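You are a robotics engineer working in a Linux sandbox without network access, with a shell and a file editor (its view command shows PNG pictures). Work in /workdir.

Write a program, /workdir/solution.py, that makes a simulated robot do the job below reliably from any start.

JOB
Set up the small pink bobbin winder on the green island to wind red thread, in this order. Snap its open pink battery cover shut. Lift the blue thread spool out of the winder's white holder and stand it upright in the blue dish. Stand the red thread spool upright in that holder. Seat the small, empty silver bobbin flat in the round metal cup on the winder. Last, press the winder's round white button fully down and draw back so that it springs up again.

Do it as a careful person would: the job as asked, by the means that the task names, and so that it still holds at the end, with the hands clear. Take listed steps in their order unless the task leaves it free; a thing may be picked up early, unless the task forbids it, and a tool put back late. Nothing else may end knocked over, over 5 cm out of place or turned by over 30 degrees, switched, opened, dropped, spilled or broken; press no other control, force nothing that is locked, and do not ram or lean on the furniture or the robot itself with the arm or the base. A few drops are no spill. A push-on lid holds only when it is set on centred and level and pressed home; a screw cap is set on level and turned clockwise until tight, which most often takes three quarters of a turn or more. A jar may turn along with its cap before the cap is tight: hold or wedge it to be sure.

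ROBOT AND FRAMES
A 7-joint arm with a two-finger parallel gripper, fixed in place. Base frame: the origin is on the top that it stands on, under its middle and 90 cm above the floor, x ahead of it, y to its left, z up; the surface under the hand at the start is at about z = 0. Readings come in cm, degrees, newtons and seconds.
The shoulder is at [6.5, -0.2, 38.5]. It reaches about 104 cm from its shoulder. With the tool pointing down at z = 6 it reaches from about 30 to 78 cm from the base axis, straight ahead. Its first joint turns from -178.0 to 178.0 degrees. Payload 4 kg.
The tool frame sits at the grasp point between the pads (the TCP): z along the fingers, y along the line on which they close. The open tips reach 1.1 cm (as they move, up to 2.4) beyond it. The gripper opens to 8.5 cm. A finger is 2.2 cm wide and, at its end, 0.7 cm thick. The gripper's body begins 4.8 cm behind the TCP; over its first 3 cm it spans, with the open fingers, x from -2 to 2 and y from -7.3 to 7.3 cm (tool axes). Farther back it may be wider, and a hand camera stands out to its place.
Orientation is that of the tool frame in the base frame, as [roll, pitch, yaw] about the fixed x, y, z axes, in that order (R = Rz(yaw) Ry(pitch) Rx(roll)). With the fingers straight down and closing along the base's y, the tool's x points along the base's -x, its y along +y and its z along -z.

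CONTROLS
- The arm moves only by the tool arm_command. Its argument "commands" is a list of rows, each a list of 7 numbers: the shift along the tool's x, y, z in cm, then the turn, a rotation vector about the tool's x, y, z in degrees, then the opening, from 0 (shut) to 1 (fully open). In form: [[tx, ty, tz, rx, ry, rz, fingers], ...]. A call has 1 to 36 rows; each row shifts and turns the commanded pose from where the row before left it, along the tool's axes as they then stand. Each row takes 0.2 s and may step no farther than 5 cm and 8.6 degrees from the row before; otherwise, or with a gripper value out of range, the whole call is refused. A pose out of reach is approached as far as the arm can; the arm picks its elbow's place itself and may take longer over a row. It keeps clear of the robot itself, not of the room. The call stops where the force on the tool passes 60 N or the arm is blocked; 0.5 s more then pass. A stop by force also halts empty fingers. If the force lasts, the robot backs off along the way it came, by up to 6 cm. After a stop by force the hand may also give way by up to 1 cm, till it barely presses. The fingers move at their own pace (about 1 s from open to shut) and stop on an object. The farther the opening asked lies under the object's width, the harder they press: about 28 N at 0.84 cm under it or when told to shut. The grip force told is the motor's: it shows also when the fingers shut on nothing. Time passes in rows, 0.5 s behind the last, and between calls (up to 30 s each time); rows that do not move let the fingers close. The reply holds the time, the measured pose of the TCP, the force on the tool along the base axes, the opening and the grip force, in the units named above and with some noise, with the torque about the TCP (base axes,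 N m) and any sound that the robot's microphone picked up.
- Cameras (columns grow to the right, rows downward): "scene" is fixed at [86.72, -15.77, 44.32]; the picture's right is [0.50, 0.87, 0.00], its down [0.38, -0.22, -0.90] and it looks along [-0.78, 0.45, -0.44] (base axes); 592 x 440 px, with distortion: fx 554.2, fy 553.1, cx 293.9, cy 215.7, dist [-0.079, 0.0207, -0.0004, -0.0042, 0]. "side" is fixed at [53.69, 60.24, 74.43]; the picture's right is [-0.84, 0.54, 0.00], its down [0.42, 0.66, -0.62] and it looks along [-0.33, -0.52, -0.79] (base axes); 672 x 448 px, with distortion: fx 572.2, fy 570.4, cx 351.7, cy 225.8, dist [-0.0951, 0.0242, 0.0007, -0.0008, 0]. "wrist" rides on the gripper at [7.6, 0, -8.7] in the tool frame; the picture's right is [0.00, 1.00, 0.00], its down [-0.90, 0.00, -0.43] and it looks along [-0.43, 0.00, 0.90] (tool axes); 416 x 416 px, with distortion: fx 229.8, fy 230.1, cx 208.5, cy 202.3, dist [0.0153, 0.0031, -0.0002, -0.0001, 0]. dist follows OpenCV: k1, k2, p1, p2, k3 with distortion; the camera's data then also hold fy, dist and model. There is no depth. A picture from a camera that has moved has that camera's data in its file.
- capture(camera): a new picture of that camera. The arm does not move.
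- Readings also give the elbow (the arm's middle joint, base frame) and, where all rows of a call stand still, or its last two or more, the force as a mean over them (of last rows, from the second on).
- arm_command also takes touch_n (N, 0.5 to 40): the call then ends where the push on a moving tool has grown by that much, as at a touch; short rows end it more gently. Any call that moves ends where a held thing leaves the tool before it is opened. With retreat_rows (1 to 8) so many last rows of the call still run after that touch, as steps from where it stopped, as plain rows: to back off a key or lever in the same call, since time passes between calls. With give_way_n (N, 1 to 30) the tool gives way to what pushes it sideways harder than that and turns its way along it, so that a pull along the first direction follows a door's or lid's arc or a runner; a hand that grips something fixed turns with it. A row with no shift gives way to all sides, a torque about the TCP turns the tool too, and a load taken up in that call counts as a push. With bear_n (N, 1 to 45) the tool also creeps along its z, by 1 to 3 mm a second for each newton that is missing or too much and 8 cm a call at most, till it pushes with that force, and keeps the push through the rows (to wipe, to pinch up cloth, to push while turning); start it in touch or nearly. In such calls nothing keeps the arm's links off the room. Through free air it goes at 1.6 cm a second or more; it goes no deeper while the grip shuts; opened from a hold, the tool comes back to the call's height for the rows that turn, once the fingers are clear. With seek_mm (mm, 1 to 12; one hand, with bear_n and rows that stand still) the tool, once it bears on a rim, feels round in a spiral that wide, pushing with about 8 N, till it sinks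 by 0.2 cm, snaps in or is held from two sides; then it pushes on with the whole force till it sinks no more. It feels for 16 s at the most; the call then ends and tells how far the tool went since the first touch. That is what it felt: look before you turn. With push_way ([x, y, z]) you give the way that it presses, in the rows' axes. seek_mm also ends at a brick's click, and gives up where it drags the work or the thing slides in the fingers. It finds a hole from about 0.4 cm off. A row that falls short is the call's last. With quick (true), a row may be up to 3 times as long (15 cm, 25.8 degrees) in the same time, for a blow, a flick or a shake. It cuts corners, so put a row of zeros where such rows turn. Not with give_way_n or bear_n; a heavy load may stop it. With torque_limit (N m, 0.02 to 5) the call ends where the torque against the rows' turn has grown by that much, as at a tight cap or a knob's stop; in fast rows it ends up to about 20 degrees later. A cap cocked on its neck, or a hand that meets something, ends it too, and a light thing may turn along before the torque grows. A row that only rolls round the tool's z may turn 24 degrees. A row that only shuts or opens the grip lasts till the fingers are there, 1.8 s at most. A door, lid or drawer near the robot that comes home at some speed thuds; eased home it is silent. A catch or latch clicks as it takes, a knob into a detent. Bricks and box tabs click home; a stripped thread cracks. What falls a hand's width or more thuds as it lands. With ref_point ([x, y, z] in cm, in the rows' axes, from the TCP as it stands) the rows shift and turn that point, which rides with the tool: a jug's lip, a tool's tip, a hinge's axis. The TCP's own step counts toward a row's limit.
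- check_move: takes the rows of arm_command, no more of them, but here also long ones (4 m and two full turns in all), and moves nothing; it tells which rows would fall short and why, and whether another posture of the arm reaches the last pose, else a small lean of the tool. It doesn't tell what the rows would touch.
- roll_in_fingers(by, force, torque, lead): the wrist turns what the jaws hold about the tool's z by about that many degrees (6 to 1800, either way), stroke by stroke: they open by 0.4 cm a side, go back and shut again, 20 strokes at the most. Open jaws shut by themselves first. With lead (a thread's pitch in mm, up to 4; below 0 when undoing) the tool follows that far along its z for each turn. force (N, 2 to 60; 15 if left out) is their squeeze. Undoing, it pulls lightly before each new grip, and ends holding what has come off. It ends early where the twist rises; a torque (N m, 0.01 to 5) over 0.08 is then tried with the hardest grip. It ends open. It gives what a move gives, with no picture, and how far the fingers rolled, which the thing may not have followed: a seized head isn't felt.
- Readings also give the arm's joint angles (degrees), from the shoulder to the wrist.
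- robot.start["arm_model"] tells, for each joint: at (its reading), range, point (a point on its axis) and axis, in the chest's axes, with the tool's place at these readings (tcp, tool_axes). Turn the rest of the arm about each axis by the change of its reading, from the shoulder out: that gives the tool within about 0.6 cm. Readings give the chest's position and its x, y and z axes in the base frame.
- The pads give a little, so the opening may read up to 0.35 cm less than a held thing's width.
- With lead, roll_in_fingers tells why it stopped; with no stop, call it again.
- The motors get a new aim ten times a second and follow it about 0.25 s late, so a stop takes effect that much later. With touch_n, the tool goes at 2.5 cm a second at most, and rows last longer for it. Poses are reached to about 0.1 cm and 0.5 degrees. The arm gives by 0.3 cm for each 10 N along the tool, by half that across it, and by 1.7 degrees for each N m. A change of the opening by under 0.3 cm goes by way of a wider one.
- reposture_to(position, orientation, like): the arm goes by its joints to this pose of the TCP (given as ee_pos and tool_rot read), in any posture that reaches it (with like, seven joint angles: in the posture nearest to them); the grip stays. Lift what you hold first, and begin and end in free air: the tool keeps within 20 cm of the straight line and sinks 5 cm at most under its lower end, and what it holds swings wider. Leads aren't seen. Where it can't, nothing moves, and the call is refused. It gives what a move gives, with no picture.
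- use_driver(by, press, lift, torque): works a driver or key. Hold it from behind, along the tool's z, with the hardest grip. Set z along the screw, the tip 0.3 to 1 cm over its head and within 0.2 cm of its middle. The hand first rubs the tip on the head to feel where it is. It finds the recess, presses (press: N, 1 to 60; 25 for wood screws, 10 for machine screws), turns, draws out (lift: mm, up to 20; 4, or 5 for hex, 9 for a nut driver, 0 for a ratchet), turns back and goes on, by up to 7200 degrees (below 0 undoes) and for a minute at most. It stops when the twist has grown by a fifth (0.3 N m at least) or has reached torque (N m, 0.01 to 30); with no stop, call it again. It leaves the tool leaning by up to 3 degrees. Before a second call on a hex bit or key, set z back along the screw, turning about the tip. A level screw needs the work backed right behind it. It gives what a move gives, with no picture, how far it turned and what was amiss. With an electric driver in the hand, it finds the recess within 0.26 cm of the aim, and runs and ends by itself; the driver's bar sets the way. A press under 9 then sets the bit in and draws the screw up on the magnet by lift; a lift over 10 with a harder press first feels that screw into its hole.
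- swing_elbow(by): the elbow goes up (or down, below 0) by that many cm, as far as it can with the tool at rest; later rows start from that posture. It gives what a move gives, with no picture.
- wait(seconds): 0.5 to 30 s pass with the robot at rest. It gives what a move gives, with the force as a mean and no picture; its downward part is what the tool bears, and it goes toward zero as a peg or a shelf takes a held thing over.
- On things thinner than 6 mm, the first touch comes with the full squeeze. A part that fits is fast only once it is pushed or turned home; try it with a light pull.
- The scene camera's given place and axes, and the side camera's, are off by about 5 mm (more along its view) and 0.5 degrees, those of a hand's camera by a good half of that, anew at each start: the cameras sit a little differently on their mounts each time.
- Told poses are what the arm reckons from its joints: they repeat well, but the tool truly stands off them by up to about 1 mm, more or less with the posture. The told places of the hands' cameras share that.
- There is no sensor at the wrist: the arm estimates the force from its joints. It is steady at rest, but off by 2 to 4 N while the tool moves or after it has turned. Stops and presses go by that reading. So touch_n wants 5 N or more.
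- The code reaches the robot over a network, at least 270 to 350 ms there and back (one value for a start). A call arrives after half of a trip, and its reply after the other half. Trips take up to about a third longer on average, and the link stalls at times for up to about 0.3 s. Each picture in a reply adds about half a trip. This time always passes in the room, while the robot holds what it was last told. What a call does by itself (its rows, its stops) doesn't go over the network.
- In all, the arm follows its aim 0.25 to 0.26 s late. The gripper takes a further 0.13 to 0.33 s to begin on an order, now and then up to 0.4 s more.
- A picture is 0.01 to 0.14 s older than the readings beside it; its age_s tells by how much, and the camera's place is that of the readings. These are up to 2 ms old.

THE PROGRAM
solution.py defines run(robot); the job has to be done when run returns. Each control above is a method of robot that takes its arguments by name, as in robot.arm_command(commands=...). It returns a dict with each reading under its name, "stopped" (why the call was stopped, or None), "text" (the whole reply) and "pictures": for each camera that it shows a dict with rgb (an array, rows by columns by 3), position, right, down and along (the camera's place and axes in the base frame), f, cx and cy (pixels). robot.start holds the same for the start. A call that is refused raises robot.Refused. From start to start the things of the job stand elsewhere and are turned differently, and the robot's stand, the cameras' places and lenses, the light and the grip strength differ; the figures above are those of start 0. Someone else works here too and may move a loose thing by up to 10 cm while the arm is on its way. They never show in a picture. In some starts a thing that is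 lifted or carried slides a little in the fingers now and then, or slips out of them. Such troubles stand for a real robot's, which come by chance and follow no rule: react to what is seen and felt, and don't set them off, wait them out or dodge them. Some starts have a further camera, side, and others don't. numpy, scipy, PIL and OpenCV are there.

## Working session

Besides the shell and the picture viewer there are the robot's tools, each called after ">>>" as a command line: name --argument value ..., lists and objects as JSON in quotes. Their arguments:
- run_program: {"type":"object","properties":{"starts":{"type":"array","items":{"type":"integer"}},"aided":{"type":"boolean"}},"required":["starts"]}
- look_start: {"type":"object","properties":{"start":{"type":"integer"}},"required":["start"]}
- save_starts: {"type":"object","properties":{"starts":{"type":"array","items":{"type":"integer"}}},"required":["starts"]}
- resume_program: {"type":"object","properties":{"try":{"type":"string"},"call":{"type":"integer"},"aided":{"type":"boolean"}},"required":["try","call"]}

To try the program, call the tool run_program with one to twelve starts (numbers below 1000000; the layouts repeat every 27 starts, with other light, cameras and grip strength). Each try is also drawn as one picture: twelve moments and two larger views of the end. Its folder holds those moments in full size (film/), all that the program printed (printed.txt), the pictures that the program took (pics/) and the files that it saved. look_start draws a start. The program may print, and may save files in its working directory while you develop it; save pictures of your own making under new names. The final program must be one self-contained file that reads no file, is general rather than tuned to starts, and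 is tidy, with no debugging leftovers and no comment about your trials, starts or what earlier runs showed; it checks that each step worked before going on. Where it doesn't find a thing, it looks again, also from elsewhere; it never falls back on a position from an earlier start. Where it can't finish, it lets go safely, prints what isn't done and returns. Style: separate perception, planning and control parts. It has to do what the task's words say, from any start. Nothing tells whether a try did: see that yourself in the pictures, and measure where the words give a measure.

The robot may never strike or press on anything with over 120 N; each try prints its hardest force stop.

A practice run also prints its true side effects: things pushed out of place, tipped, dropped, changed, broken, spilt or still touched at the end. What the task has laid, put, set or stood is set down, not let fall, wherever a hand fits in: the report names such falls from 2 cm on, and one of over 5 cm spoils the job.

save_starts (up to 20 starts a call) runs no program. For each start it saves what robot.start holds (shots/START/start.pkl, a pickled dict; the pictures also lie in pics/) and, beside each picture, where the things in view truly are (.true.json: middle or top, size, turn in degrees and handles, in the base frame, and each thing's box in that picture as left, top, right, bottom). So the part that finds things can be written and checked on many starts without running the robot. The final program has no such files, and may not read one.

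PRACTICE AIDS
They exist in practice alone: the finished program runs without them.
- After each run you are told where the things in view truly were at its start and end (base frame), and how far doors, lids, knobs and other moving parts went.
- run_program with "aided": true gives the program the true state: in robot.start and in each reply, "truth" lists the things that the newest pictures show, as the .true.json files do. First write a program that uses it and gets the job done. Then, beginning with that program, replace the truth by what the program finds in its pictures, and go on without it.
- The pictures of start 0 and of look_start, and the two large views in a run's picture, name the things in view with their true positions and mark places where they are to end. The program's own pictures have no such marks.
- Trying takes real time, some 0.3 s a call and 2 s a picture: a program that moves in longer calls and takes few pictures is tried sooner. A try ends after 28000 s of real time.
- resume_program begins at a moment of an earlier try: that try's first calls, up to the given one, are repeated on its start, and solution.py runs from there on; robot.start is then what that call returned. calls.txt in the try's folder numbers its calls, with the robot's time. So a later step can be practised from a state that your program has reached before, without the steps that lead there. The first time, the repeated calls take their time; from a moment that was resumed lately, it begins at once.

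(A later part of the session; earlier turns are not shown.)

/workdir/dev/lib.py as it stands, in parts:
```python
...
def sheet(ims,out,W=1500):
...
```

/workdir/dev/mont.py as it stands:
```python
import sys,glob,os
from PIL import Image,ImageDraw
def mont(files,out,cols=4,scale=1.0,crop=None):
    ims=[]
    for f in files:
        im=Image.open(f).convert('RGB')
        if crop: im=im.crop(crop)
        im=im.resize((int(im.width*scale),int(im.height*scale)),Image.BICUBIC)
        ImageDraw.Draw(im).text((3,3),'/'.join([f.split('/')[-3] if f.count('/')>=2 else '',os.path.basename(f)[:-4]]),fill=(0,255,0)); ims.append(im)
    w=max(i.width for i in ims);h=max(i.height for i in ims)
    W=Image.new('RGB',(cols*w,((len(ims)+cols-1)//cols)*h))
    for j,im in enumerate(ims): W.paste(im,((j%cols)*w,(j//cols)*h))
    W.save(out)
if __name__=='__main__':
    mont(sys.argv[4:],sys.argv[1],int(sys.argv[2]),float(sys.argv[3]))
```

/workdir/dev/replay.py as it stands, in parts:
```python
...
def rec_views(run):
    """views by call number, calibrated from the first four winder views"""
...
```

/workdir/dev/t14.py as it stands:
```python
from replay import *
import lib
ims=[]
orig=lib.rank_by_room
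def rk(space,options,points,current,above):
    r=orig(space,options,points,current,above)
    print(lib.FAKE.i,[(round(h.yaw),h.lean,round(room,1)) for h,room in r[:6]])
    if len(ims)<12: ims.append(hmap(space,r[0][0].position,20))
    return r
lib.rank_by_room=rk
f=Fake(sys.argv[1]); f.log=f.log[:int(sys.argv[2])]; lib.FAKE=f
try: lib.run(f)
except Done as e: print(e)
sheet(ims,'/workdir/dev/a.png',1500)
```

```bash
cd /workdir; dev/notes.sh 012
```

```text
== 012_start0
[110] seat red spool 0.62 [-0.04 -0.1   0.  ] 0.82 0.7
[131] room [(0, 10.0, 2.6), (30, 10.0, 2.6), (15, 10.0, 2.4), (45, 10.0, 2.9)]
[154] bobbin stopped [-0.03 -0.05  0.42]
[176] The winder is set up.
   min {'calibrated': 0.93, 'winder': 0.64, 'hover': 0.69, 'pre': 0.78, 'held': 0.59, 'dish': 1.0, 'in dish': 0.69}
== 012_start1
[50] room [(-90, 0.0, -2.5), (90, 0.0, -2.5), (-75, 0.0, -2.5), (-105, 0.0, -2.5)]
[50] Setback: no pose for this is in reach.
[67] room [(-90, 0.0, -2.5), (90, 0.0, -2.5), (-75, 0.0, -2.5), (-105, 0.0, -2.5)]
[67] Setback: no pose for this is in reach.
[85] room [(-90, 0.0, -2.5), (90, 0.0, -2.5), (-75, 0.0, -2.5), (-105, 0.0, -2.5)]
[85] Setback: no pose for this is in reach.
[104] room [(-90, 0.0, -2.5), (90, 0.0, -2.5), (-75, 0.0, -2.5), (-105, 0.0, -2.5)]
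[104] Setback: no pose for this is in reach.
[121] room [(-90, 0.0, -2.5), (90, 0.0, -2.5), (-75, 0.0, -2.5), (-105, 0.0, -2.5)]
[121] Setback: no pose for this is in reach.
[139] room [(-90, 0.0, -2.5), (90, 0.0, -2.5), (-75, 0.0, -2.5), (-105, 0.0, -2.5)]
[139] Setback: no pose for this is in reach.
[156] room [(-90, 0.0, -2.5), (90, 0.0, -2.5), (-75, 0.0, -2.5), (-105, 0.0, -2.5)]
[156] Setback: no pose for this is in reach.
[174] room [(-90, 0.0, -2.5), (90, 0.0, -2.5), (-75, 0.0, -2.5), (-105, 0.0, -2.5)]
[174] Setback: no pose for this is in reach.
[175] Gave up, as it went wrong too often. Not done: stand the blue spool in the dish, stand the red spool in the holder, seat the bobbin in the cup, make sure that the blue spool still stands, press 
   min {'calibrated': 0.92, 'winder': 0.72}
== 012_start18
[93] room [(-150, 28.0, 0.9), (-165, 20.0, -0.1), (-165, 28.0, 0.0), (-135, 28.0, 0.2)]
[110] pre 0.4 [0.04 0.05 0.  ]
[114] held 0.86 [ 0.12 -0.06 -0.29] 27.0
[125] red spool stopped [-0.04  0.03  0.2 ]
[132] seat red spool 0.63 [-0.01  0.06  0.  ] 0.85 1.2
[156] pre 0.14 [0.04 0.04 0.  ]
[156] Setback: the bobbin isn't between the fingers.
[191] bobbin stopped [-0.02  0.1   0.38]
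[196] bobbin stopped [0.03 0.01 0.39]
[201] bobbin stopped [ 0.24 -0.04  0.44]
[206] bobbin stopped [-0.19  0.02  0.5 ]
[211] bobbin stopped [ 0.    0.22 -0.02]
[218] seat bobbin 0.68 [-0.02  0.02 -0.  ] 0.81 7.1
[227] The winder is set up.
   min {'calibrated': 0.93, 'winder': 0.68, 'hover': 0.81, 'pre': 0.14, 'held': 0.73, 'dish': 0.98, 'in dish': 0.68}
== 012_start4
[93] room [(-180, 20.0, 3.0), (-180, 10.0, 1.6), (-165, 20.0, 2.1), (-195, 20.0, 2.1)]
[100] pre 0.05 [0.05 0.03 0.  ]
[100] Setback: the red spool isn't between the fingers.
[121] room [(-180, 10.0, 1.4), (-180, 20.0, 1.8), (-195, 20.0, 1.4), (-195, 10.0, 1.0)]
[133] Setback: the red spool slipped out of the fingers.
[146] located Pose(centre=array([58.46568072,  8.53158557,  2.64402912]), axis=array([-0.00969878, -0.00244654,  0.99994997])) 0.831081081081081
[154] room [(-180, 10.0, 1.5), (-195, 20.0, 2.1), (-180, 20.0, 1.9), (-195, 10.0, 1.2)]
[188] seek bobbin [59. 15.  1.] [(0.55, 0.9, array([58.2, 15.1,  0.6])), (0.43, 0.16, array([ 61.5, -14.5,   0.6]))]
[202] room [(105, 10.0, 2.3), (105, 18.0, 2.7), (15, 0.0, 1.0), (105, 25.0, 2.5)]
[246] The winder is set up.
   min {'calibrated': 0.93, 'winder': 0.66, 'hover': 0.74, 'pre': 0.05, 'held': 0.84, 'dish': 1.0, 'in dish': 0.67}
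```

```bash
cd /workdir/dev; sed -i 's/def rk(space,options,points,current,above):/def rk(space,options,points,current,above,b):/; s/r=orig(space,options,points,current,above)/r=orig(space,options,points,current,above,b)/; s/if len(ims)<12: ims.append(hmap(space,r\[0\]\[0\].position,20))/h=r[0][0]; ims.append(hmap(space,h.position,20,marks=h.position+rotation_of(h).apply(points[::5])))/' t14.py; python3 t14.py 012_start1 50 | tail -8 | cut -c1-200; cp a.png b.png; python3 - <<'E'
from replay import *
V,W=rec_views('012_start1'); ims=[]
for i,v in V.items():
    if 30<i<51 and v.tool:
        im=v.rgb.astype(np.uint8).copy(); m=im.copy(); m[v.colours['wood']>0]=(0,255,0); m[v.hand>0]=(255,0,255); ims.append(cv2.resize(cv2.addWeighted(im,.75,m,.25,0),(370,370)))
sheet(ims,'a.png',1500)
E
python3 mont.py c.png 1 1 b.png a.png
```

```text
seek dish [50. 25.  0.] [(1.0, 1.0, array([49.9, 24.9,  0.4]))]
39 [(30, 0.0, np.float64(-6.4)), (-150, 0.0, np.float64(-6.5)), (0, 0.0, np.float64(-6.4)), (-180, 0.0, np.float64(-6.4)), (15, 0.0, np.float64(-6.5)), (-165, 0.0, np.float64(-6.5))]
42 [(-90, 0.0, np.float64(-2.3)), (90, 0.0, np.float64(-2.5)), (-75, 0.0, np.float64(-2.4)), (-105, 0.0, np.float64(-2.4)), (75, 0.0, np.float64(-2.5)), (105, 0.0, np.float64(-2.5))]
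46 [(-90, 0.0, np.float64(-2.5)), (90, 0.0, np.float64(-2.5)), (-75, 0.0, np.float64(-2.5)), (-105, 0.0, np.float64(-2.5)), (75, 0.0, np.float64(-2.5)), (105, 0.0, np.float64(-2.5))]
50 [(-90, 0.0, np.float64(-2.5)), (90, 0.0, np.float64(-2.5)), (-75, 0.0, np.float64(-2.5)), (-105, 0.0, np.float64(-2.5)), (75, 0.0, np.float64(-2.5)), (105, 0.0, np.float64(-2.5))]
room [(-90, 0.0, -2.5), (90, 0.0, -2.5), (-75, 0.0, -2.5), (-105, 0.0, -2.5)]
Setback: no pose for this is in reach.
end of log
```

View /workdir/dev/c.png

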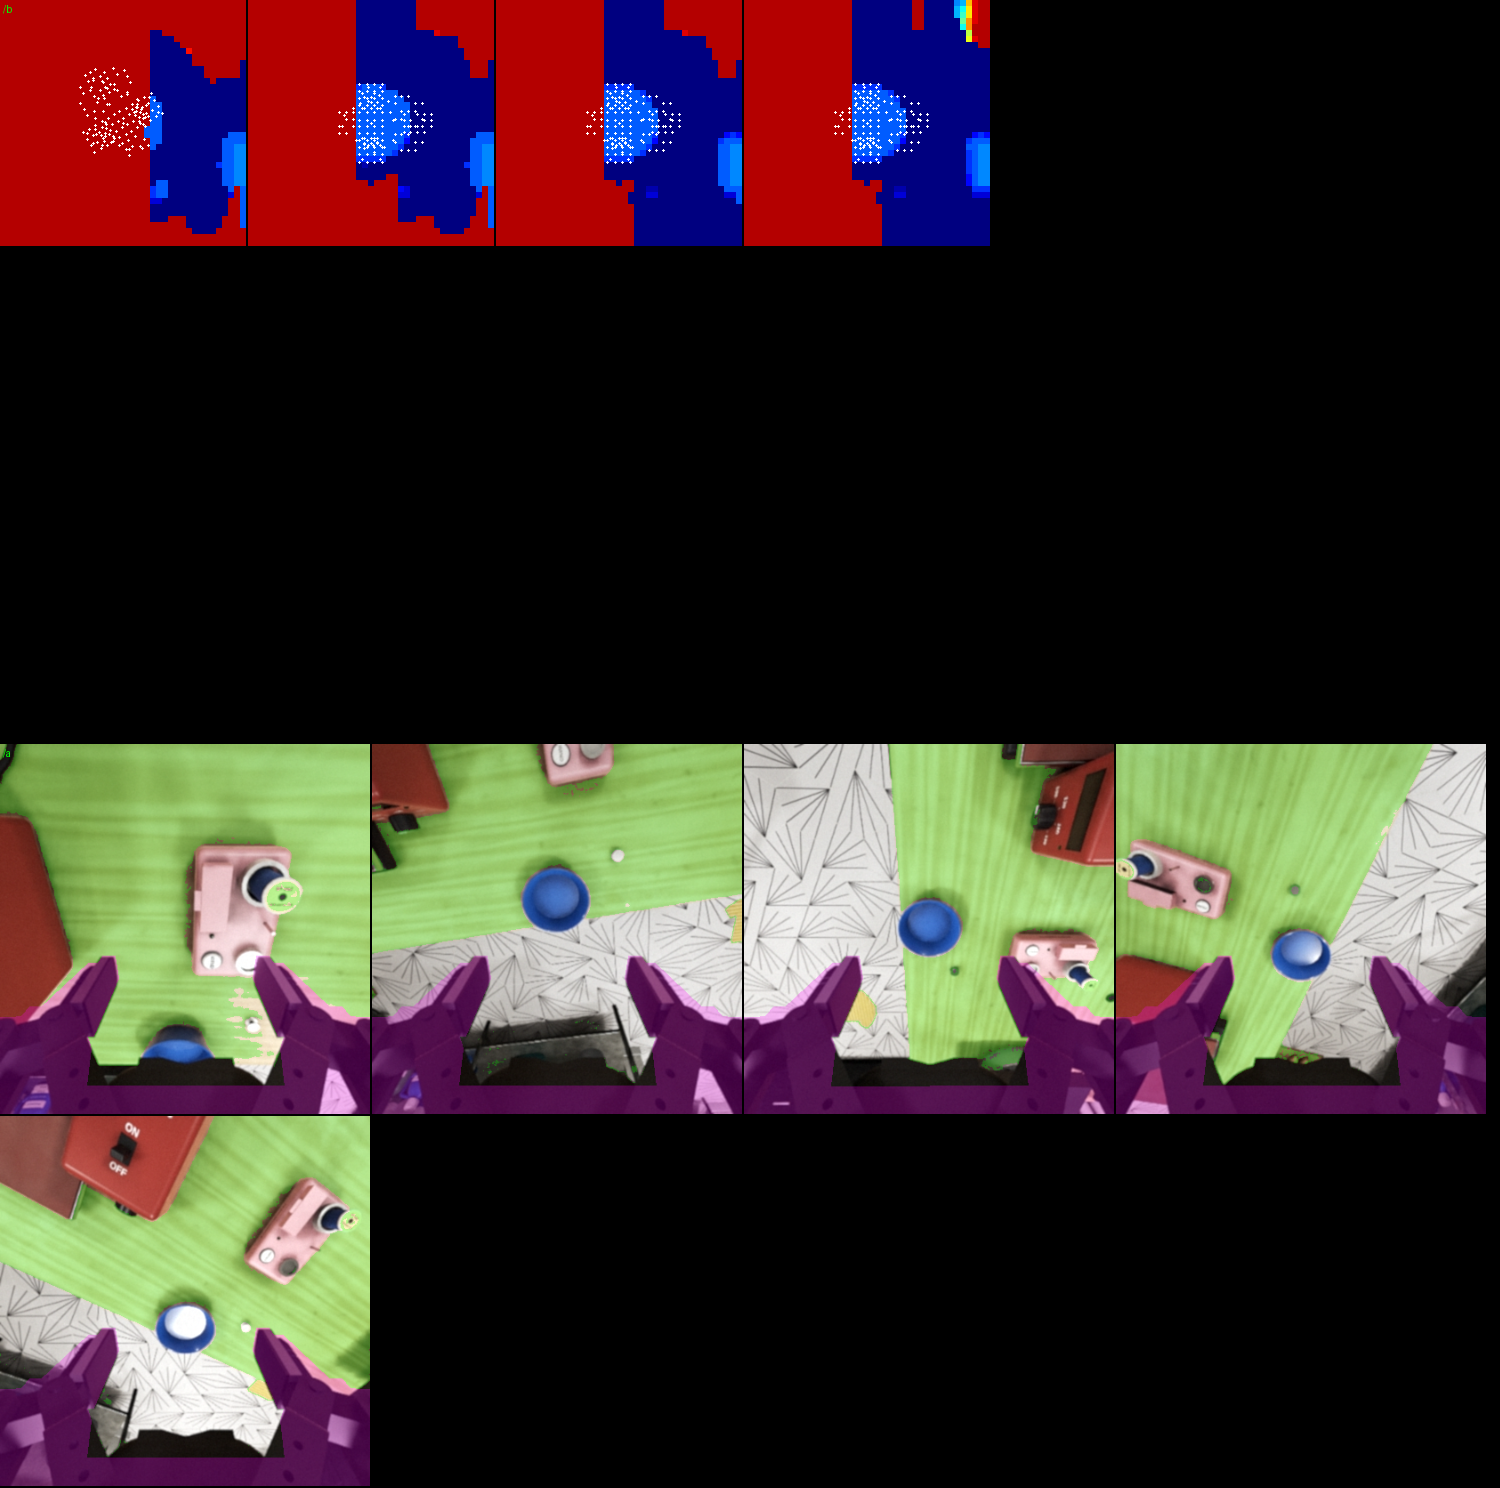

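```bash
cd /workdir && ls && wc -l src/* && cat src/p0_head.py src/p3_planning.py
```

```text
build.sh
dev
pics
runs
shots
solution.py
src
start0
   49 src/p0_head.py
  100 src/p1_shapes.py
  549 src/p2_perception.py
  314 src/p3_planning.py
  642 src/p4_control.py
 1654 total
"""Sets up the bobbin winder: cover shut, spools changed, bobbin seated, button pressed.

Lengths are in cm and angles in degrees, in the base frame unless said otherwise.
The file has four parts: the shapes of things, perception, planning and control.
"""
import copy
from collections import namedtuple
from functools import cached_property

import cv2
import numpy as np
from scipy import ndimage
from scipy.spatial.transform import Rotation

UP = np.array([0.0, 0.0, 1.0])


def unit(v):
    return v / (np.linalg.norm(v, axis=-1, keepdims=True) + 1e-9)


def wrap(angle):
    return (angle + 180.0) % 360.0 - 180.0


def heading(yaw):
    return np.array([np.cos(np.radians(yaw)), np.sin(np.radians(yaw)), 0.0])


def bearing(v):
    return float(np.degrees(np.arctan2(v[1], v[0])))


def at_height(point, z):
    return np.array([point[0], point[1], z], float)


def apart(a, b):
    """Distance of two points as seen from above."""
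    return float(np.hypot(a[0] - b[0], a[1] - b[1]))


def spokes(axis, count):
    """Evenly spread directions square to an axis."""
    first = unit(np.cross(axis, [0.6, 0.48, 0.64]))
    angles = np.linspace(0, 2 * np.pi, count, endpoint=False)[:, None]
    return np.cos(angles) * first + np.sin(angles) * np.cross(axis, first)


# ====================================================================== planning

# A pose of the hand: the fingers point down, the camera is on the side of yaw, and lean tips
# the hand over toward the camera's side.
Hand = namedtuple('Hand', 'position yaw lean')

LOOK_HEIGHT = 29.0
NEAR_HEIGHT = 14.5              # clears the winder and all that is on it
CARRY_HEIGHT = 9.6              # of a carried part's foot
MOST_LEAN = 40.0
FINGER_ROOM = 2.3               # how much wider than a part the fingers come down round it
YAW_RANGE = (-210.0, 95.0)      # about the arm's own direction, with the elbow out to the left


def rotation_of(hand):
    return Rotation.from_euler('xyz', [180.0, hand.lean, hand.yaw], degrees=True)


def tool_of(hand):
    return hand.position, rotation_of(hand)


def raised(hand, by):
    return hand._replace(position=hand.position + by * UP)


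def wrist_yaw(yaw, point):
    """The yaw counted so that the wrist gets there within its range, and by how much it doesn't."""
    direction, middle = bearing(point - SHOULDER), np.mean(YAW_RANGE)
    turn = wrap(yaw - direction - middle) + middle
    return direction + turn, max(YAW_RANGE[0] - turn, turn - YAW_RANGE[1], 0.0)


def hand_points(opening):
    """Points all over the fingers, the gripper, its camera and the wrist, in the tool frame."""
    def block(xs, ys, zs):
        return corners(*[np.linspace(a, b, int(abs(b - a) / 1.5) + 2) for a, b in (xs, ys, zs)])

    tip, y, links = tip_reach(opening), opening / 2, 5.3 + 0.24 * opening
    side = np.vstack([block((-1.1, 1.1), (y, y + 0.8), (tip, tip - 1.0)),
                      block((-1.1, 1.1), (y, y + 1.7), (tip - 1.5, tip - 4.0)),
                      block((-1.5, 1.5), (y, y + 3.5), (tip - 4.5, -3.5)),
                      block((-1.9, 1.9), (0.5, links), (-4.5, -9.0))])
    return np.vstack([side, side * (1, -1, 1),
                      block((-5.3, -3.0), (-1.8, 1.8), (-8.0, -12.3)),
                      block((5.5, 10.0), (-1.5, 1.5), (-7.8, -12.0)),
                      block((4.0, 8.6), (-4.5, 4.5), (-13.8, -16.0)),
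                      *[radius * spokes(UP, 16) - z * UP for radius, z in ((3.8, 9.5), (3.8, 12), (4.6, 14.5), (4.8, 19))]])


class Space:
    """The room over the table. A cell counts as taken until the table has been seen through it."""
    CORNER, SHAPE = np.array([-45.0, -100.0, 0.8]), (150, 200, 22)
    LOW = 5

    def __init__(self):
        self.cells = self.CORNER + np.stack(np.indices(self.SHAPE, dtype=np.float32), -1)
        self.floor = self.cells[:, :, 0] * (1, 1, 0)
        self.taken = np.ones(self.SHAPE, bool)
        self.wood, self.seen, self.table, self.top = np.zeros((4, *self.SHAPE[:2]), bool)
        self.maps = None

    def note_table(self, view):
        """The table is the largest stretch of wood near the robot; top also holds what stands on it.
        What the wrist camera has seen counts before what the fixed cameras show."""
        pixels = view.project(self.floor)
        wood = sample(cv2.erode(view.colours['wood'] & ~view.hand, np.ones((5, 5), np.uint8)), pixels) > 0
        if view.tool is None:
            self.wood |= wood & ~self.seen
        else:
            in_view = sample(view.hand, pixels, 1) == 0
            self.wood = wood | self.wood & (self.seen | ~in_view)
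            self.seen |= in_view
        patches, _ = ndimage.label(ndimage.binary_opening(self.wood, iterations=2))
        sizes = np.bincount(patches[np.linalg.norm(self.floor, axis=2) < 70], minlength=2)
        self.table = patches == 1 + np.argmax(sizes[1:])
        top = np.zeros(self.SHAPE[:2], np.uint8)
        if self.table.any():
            cv2.fillConvexPoly(top, cv2.convexHull(np.argwhere(self.table)[:, ::-1].astype(np.int32)), 1)
        self.top = ndimage.binary_dilation(top, iterations=2)
        self.maps = None

    def carve(self, view, low_things=()):
        """Frees the cells in front of the table, and those above things that are known to be low."""
        free_from = np.full(view.hand.shape, 99, np.uint8)
        for colour, height in (('pink', 6), ('blue', 5), ('wood', 0)):
            free_from[view.colours[colour] > 0] = height
        free_from = cv2.morphologyEx(free_from, cv2.MORPH_OPEN, np.ones((3, 3), np.uint8))
        _, patches, stats, _ = cv2.connectedComponentsWithStats((free_from > 6).astype(np.uint8) | view.hand)
        small = stats[:, cv2.CC_STAT_AREA] < (5.0 * view.matrix[0, 0] / view.position[2]) ** 2
        small[np.concatenate([patches[0], patches[-1], patches[:, 0], patches[:, -1]])] = False
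        free_from[small[patches]] = 6
        for hull, height in low_things:
            covered = view.shape(hull) > 0
            free_from[covered] = np.minimum(free_from[covered], height)
        free_from[view.hand > 0] = 99
        free_from = cv2.dilate(free_from, np.ones((5, 5), np.uint8))
        pixels = view.project(self.cells.reshape(self.SHAPE[0], -1, 3))
        self.taken &= self.cells[..., 2] < sample(free_from, pixels, 99).reshape(self.SHAPE)
        self.note_table(view)

    def forget_all_but_table(self):
        self.taken[:] = True
        self.maps = None

    def forget_loose_things(self):
        self.taken[:, :, :self.LOW] = True
        self.maps = None

    def lookup(self, name, points):
        if self.maps is None:
            self.maps = self.distance_maps()
        index = np.atleast_2d(points) - self.CORNER
        index[:, 2] = np.floor(index[:, 2])
        return ndimage.map_coordinates(self.maps[name], index.T, order=1, mode='nearest')

    def distance_maps(self):
        """Level distances, negative inside: to what may be in the way, to what stands on the table,
        to the bare table and to its top as a whole."""
        def distances(masks):
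            def depth(mask):
                return cv2.distanceTransform(mask.astype(np.uint8), cv2.DIST_L2, 5)
            return np.dstack([np.clip(np.where(m, 0.5 - depth(m), depth(~m) - 0.5), -99, 99) for m in masks])

        solid = np.logical_or.accumulate(self.taken[:, :, ::-1], axis=2)[:, :, ::-1]
        layers = [*np.moveaxis(solid, 2, 0), np.zeros(self.SHAPE[:2], bool)]
        own_column = np.linalg.norm(self.floor - (3, 0, 0), axis=2) < 12
        return dict(anything=distances(layer | own_column for layer in layers),
                    standing=distances(layer & self.top | own_column for layer in layers),
                    table=distances([self.table]), top=distances([self.top]))

    def is_on_table(self, point):
        return self.lookup('top', point)[0] < 3

    def clearance(self, hand, points, name='anything', above=-np.inf):
        """The level room round those of the hand's points that are above a height."""
        points = hand.position + rotation_of(hand).apply(points)
        return float(self.lookup(name, points[points[:, 2] > above]).min(initial=99))


def between(start, goal, share):
    return Hand(*[a + share * (b - a) for a, b in zip(start, goal)])


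def route(start, goal, height):
    """Hand poses from over start to over goal at one height. They pass outside the robot's stand,
    and turn in the middle of the way."""
    nearest = min(30.0, *[apart(hand.position, (0, 0)) for hand in (start, goal)])
    count = int(max(apart(start.position, goal.position) / 2.5, abs(goal.yaw - start.yaw) / 5.7,
                    abs(goal.lean - start.lean) / 4)) + 2
    poses = []
    for share in np.linspace(0, 1, count):
        position = between(start, goal, share).position
        position = position * max(nearest / apart(position, (0, 0)), 1.0)
        turned = between(start, goal, np.clip((share - 0.15) / 0.7, 0, 1))
        poses.append(turned._replace(position=at_height(position, height)))
    return poses


def tightest(space, poses, points):
    """The pose on a route that is shortest of room, and by how much. Less will do near its ends."""
    rooms = np.array([space.clearance(raised(hand, -1.2), points) for hand in poses])
    needed = np.full(len(poses), 1.2)
    for end in (0, -1):
        away = np.array([apart(hand.position, poses[end].position) for hand in poses])
        needed = np.minimum(needed, max(rooms[end], -1.5) - 0.1 + 0.3 * away)
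    worst = int(np.argmax(needed - rooms))
    return poses[worst], (needed - rooms)[worst]


def plan_travel(space, start, goal, points):
    """The lowest route that is known to be clear; the map's things all end below LOOK_HEIGHT."""
    height = max(start.position[2], goal.position[2])
    while height < LOOK_HEIGHT and tightest(space, route(start, goal, height), points)[1] > 0:
        height = min(height + 1.5, LOOK_HEIGHT)
    return route(start, goal, height)


def elbow_rise(start, goal):
    """Roughly how far the elbow goes up by itself as the hand moves."""
    turn = goal.yaw - start.yaw - wrap(bearing(goal.position - SHOULDER) - bearing(start.position - SHOULDER))
    stretch = apart(goal.position, SHOULDER) - apart(start.position, SHOULDER)
    return 0.1 * turn + 0.65 * (goal.position[2] - start.position[2]) - 0.25 * stretch + 0.15 * (goal.lean - start.lean)


def legs(start, hands):
    """Splits a way into stretches over each of which the elbow rises or sinks only a little."""
    stretches = [[]]
    for a, b in zip([start] + hands, hands):
        count = int(abs(elbow_rise(a, b)) / 4) + 1
        for hand in [between(a, b, k / count) for k in range(1, count + 1)]:
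            if stretches[-1] and abs(elbow_rise(start, hand)) > 11:
                start = stretches[-1][-1]
                stretches.append([])
            stretches[-1].append(hand)
    return stretches


def plan_looks(space, place, current, earlier, ahead=False):
    """High poses that show a place, best first: over the open table and from a new side."""
    points = hand_points(FULL_OPENING)[::5]
    options = []
    for yaw in range(0, 360, 20):
        for back in ((-3, 3) if ahead else (4, 10, 16)):
            position = at_height(place, LOOK_HEIGHT) + back * heading(yaw)
            wrist, beyond = wrist_yaw(yaw, position)
            hand = Hand(position, wrist, 0.0)
            spread = hand.position + rotation_of(hand).apply(points)
            camera = position + 7.6 * heading(yaw)
            cost = (beyond + 0.3 * abs(back) + 0.008 * abs(wrist - current.yaw)
                    + 3 * max(space.lookup('table', spread).max() - 5, 0)
                    + 3 * max(4 - space.lookup('anything', spread).min(), 0)
                    + 2 * max(apart(position, (0, 0)) - 72, 28 - apart(position, (0, 0)), 0)
                    + 0.5 * sum(max(22 - apart(camera, other), 0) for other in earlier))
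            options.append((cost, hand))
    return [hand for _, hand in sorted(options, key=lambda option: option[0])]


def next_unsearched(space, searched, middle):
    """The stretch of table ahead of the robot and nearest to middle that no look was aimed at, or None."""
    cells = [cell for cell in space.floor[ndimage.binary_erosion(space.table, iterations=3)][::7]
             if 28 < apart(cell, (0, 0)) < 72 and cell[0] > -5 and all(apart(cell, s) > 16 for s in searched)]
    return min(cells, key=lambda cell: apart(cell, middle), default=None)


Option = namedtuple('Option', 'hand cost')


def alike(a, b):
    return apart(a.position, b.position) < 3 and abs(wrap(a.yaw - b.yaw)) < 25 and abs(a.lean - b.lean) < 5


def rank_by_room(space, options, points, current, above, bumps=()):
    """Options for the hand, best first, each with the room that it leaves."""
    sections = [points[np.digitize(points[:, 2], (-7.5, -3.0)) == k] for k in range(3)]
    ranked = []
    for hand, cost in options:
        wrist, beyond = wrist_yaw(hand.yaw, hand.position)
        hand = hand._replace(yaw=wrist)
        rooms = np.array([space.clearance(hand, section, 'standing', above) for section in sections])
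        seen_room = np.clip(space.clearance(hand, points, 'anything', above), -1.0, 2.5)
        cost += (beyond + 6 * np.maximum(1.5 - rooms, 0).sum() - 2 * seen_room - 0.5 * min(rooms.min(), 5.0)
                 + 15 * sum(alike(hand, bump) for bump in bumps)
                 + 0.004 * abs(wrist - current.yaw) + 0.01 * abs(wrist - bearing(hand.position - SHOULDER) + 80))
        ranked.append((cost, hand, rooms.min()))
    return [(hand, room) for _, hand, room in sorted(ranked, key=lambda entry: entry[0])]


def grasp_at(part, pose, yaw, lean):
    """The hand that has a part between its pads, with the tips clear of what the part rests on."""
    hand = Hand(np.zeros(3), yaw, lean)
    way, tip = rotation_of(hand).apply(UP), tip_reach(2 * part.radius)
    lying = tilt_of(pose) > 60
    if lying:
        tips = pose.centre + (part.pinch if part.thread else 0.0) * pose.axis + max(part.bite, 0.7) * way
    else:
        slanted = min(part.bite, 0.55)
        tips = pose.centre + (part.pinch - part.bite + slanted) * pose.axis + slanted * way
    corner = tips[2] - 1.1 * abs(np.sin(np.radians(lean)))
    short = max(body_of(part, pose)[:, 2].min() + (0.3 if lying else 0.5) - corner, 0.0)
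    return hand._replace(position=tips - (tip - short / way[2]) * way)


def grasp_options(part, pose):
    """Ways to take a part: any side if it stands, else across its axis and so that it can be righted."""
    if tilt_of(pose) < 10:
        leans = (0.0, 10.0, 20.0, 28.0, 35.0) if part.thread else (0.0, 10.0, 18.0, 25.0)
        ways = [(pose, yaw, lean, 0.25 * lean) for lean in leans for yaw in range(0, 360, 15)]
    elif tilt_of(pose) <= 60:
        ways = [(pose, bearing(pose.axis) + turn, 0.0, 0.0) for turn in (0, 180)]
    else:
        ends = [pose._replace(axis=sign * pose.axis) for sign in (1, -1)]
        ways = [(end, bearing(end.axis) + 180, lean, cost) for end in ends
                for lean, cost in ((MOST_LEAN - part.topple, 0.0), (0.0, 9.0))]
    return [Option(grasp_at(part, end, yaw, lean), cost) for end, yaw, lean, cost in ways]


def facing_away(pose, yaw):
    """A lying part's pose with its axis toward the end that a hand with this yaw will turn up."""
    return pose._replace(axis=-pose.axis) if tilt_of(pose) > 60 and pose.axis @ heading(yaw) > 0 else pose


def held_in(tool, pose):
    """A part's pose in the tool frame once the pads have centred it."""
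    centre, axis = into_frame(tool, pose)
    return Pose(centre * (1, 0, 1), unit(axis * (1, 0, 1)))


def upright_lean(held):
    """The lean at which a held part is upright."""
    return float(np.degrees(np.arctan2(-held.axis[0], -held.axis[2])))


def placing(part, held, point, yaw, lean=None):
    """The hand that sets a held part down on a point: upright, unless a lean is given."""
    hand = Hand(np.zeros(3), yaw, upright_lean(held) if lean is None else lean)
    pose = from_frame(tool_of(hand), held)
    return hand._replace(position=point - at_height(pose.centre, body_of(part, pose)[:, 2].min()))


def aside_options(space, part, held, current):
    """Ways to put a held part on open table nearby: on its end if the hand can lean that far."""
    lean = upright_lean(held)
    lean = min(lean, MOST_LEAN) if lean < MOST_LEAN + 100 - part.topple else current.lean
    options = []
    for spot in space.floor[::3, ::3].reshape(-1, 3):
        if apart(spot, current.position) < 25 and 32 < apart(spot, (0, 0)) < 65:
            room = space.lookup('anything', spot)[0]
            if room > 2.5:
                options.append((0.1 * apart(spot, current.position) - min(room, 9.0), spot))
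    return [Option(placing(part, held, spot, yaw, lean), cost)
            for cost, spot in sorted(options, key=lambda option: option[0])[:12] for yaw in range(0, 360, 30)]
```

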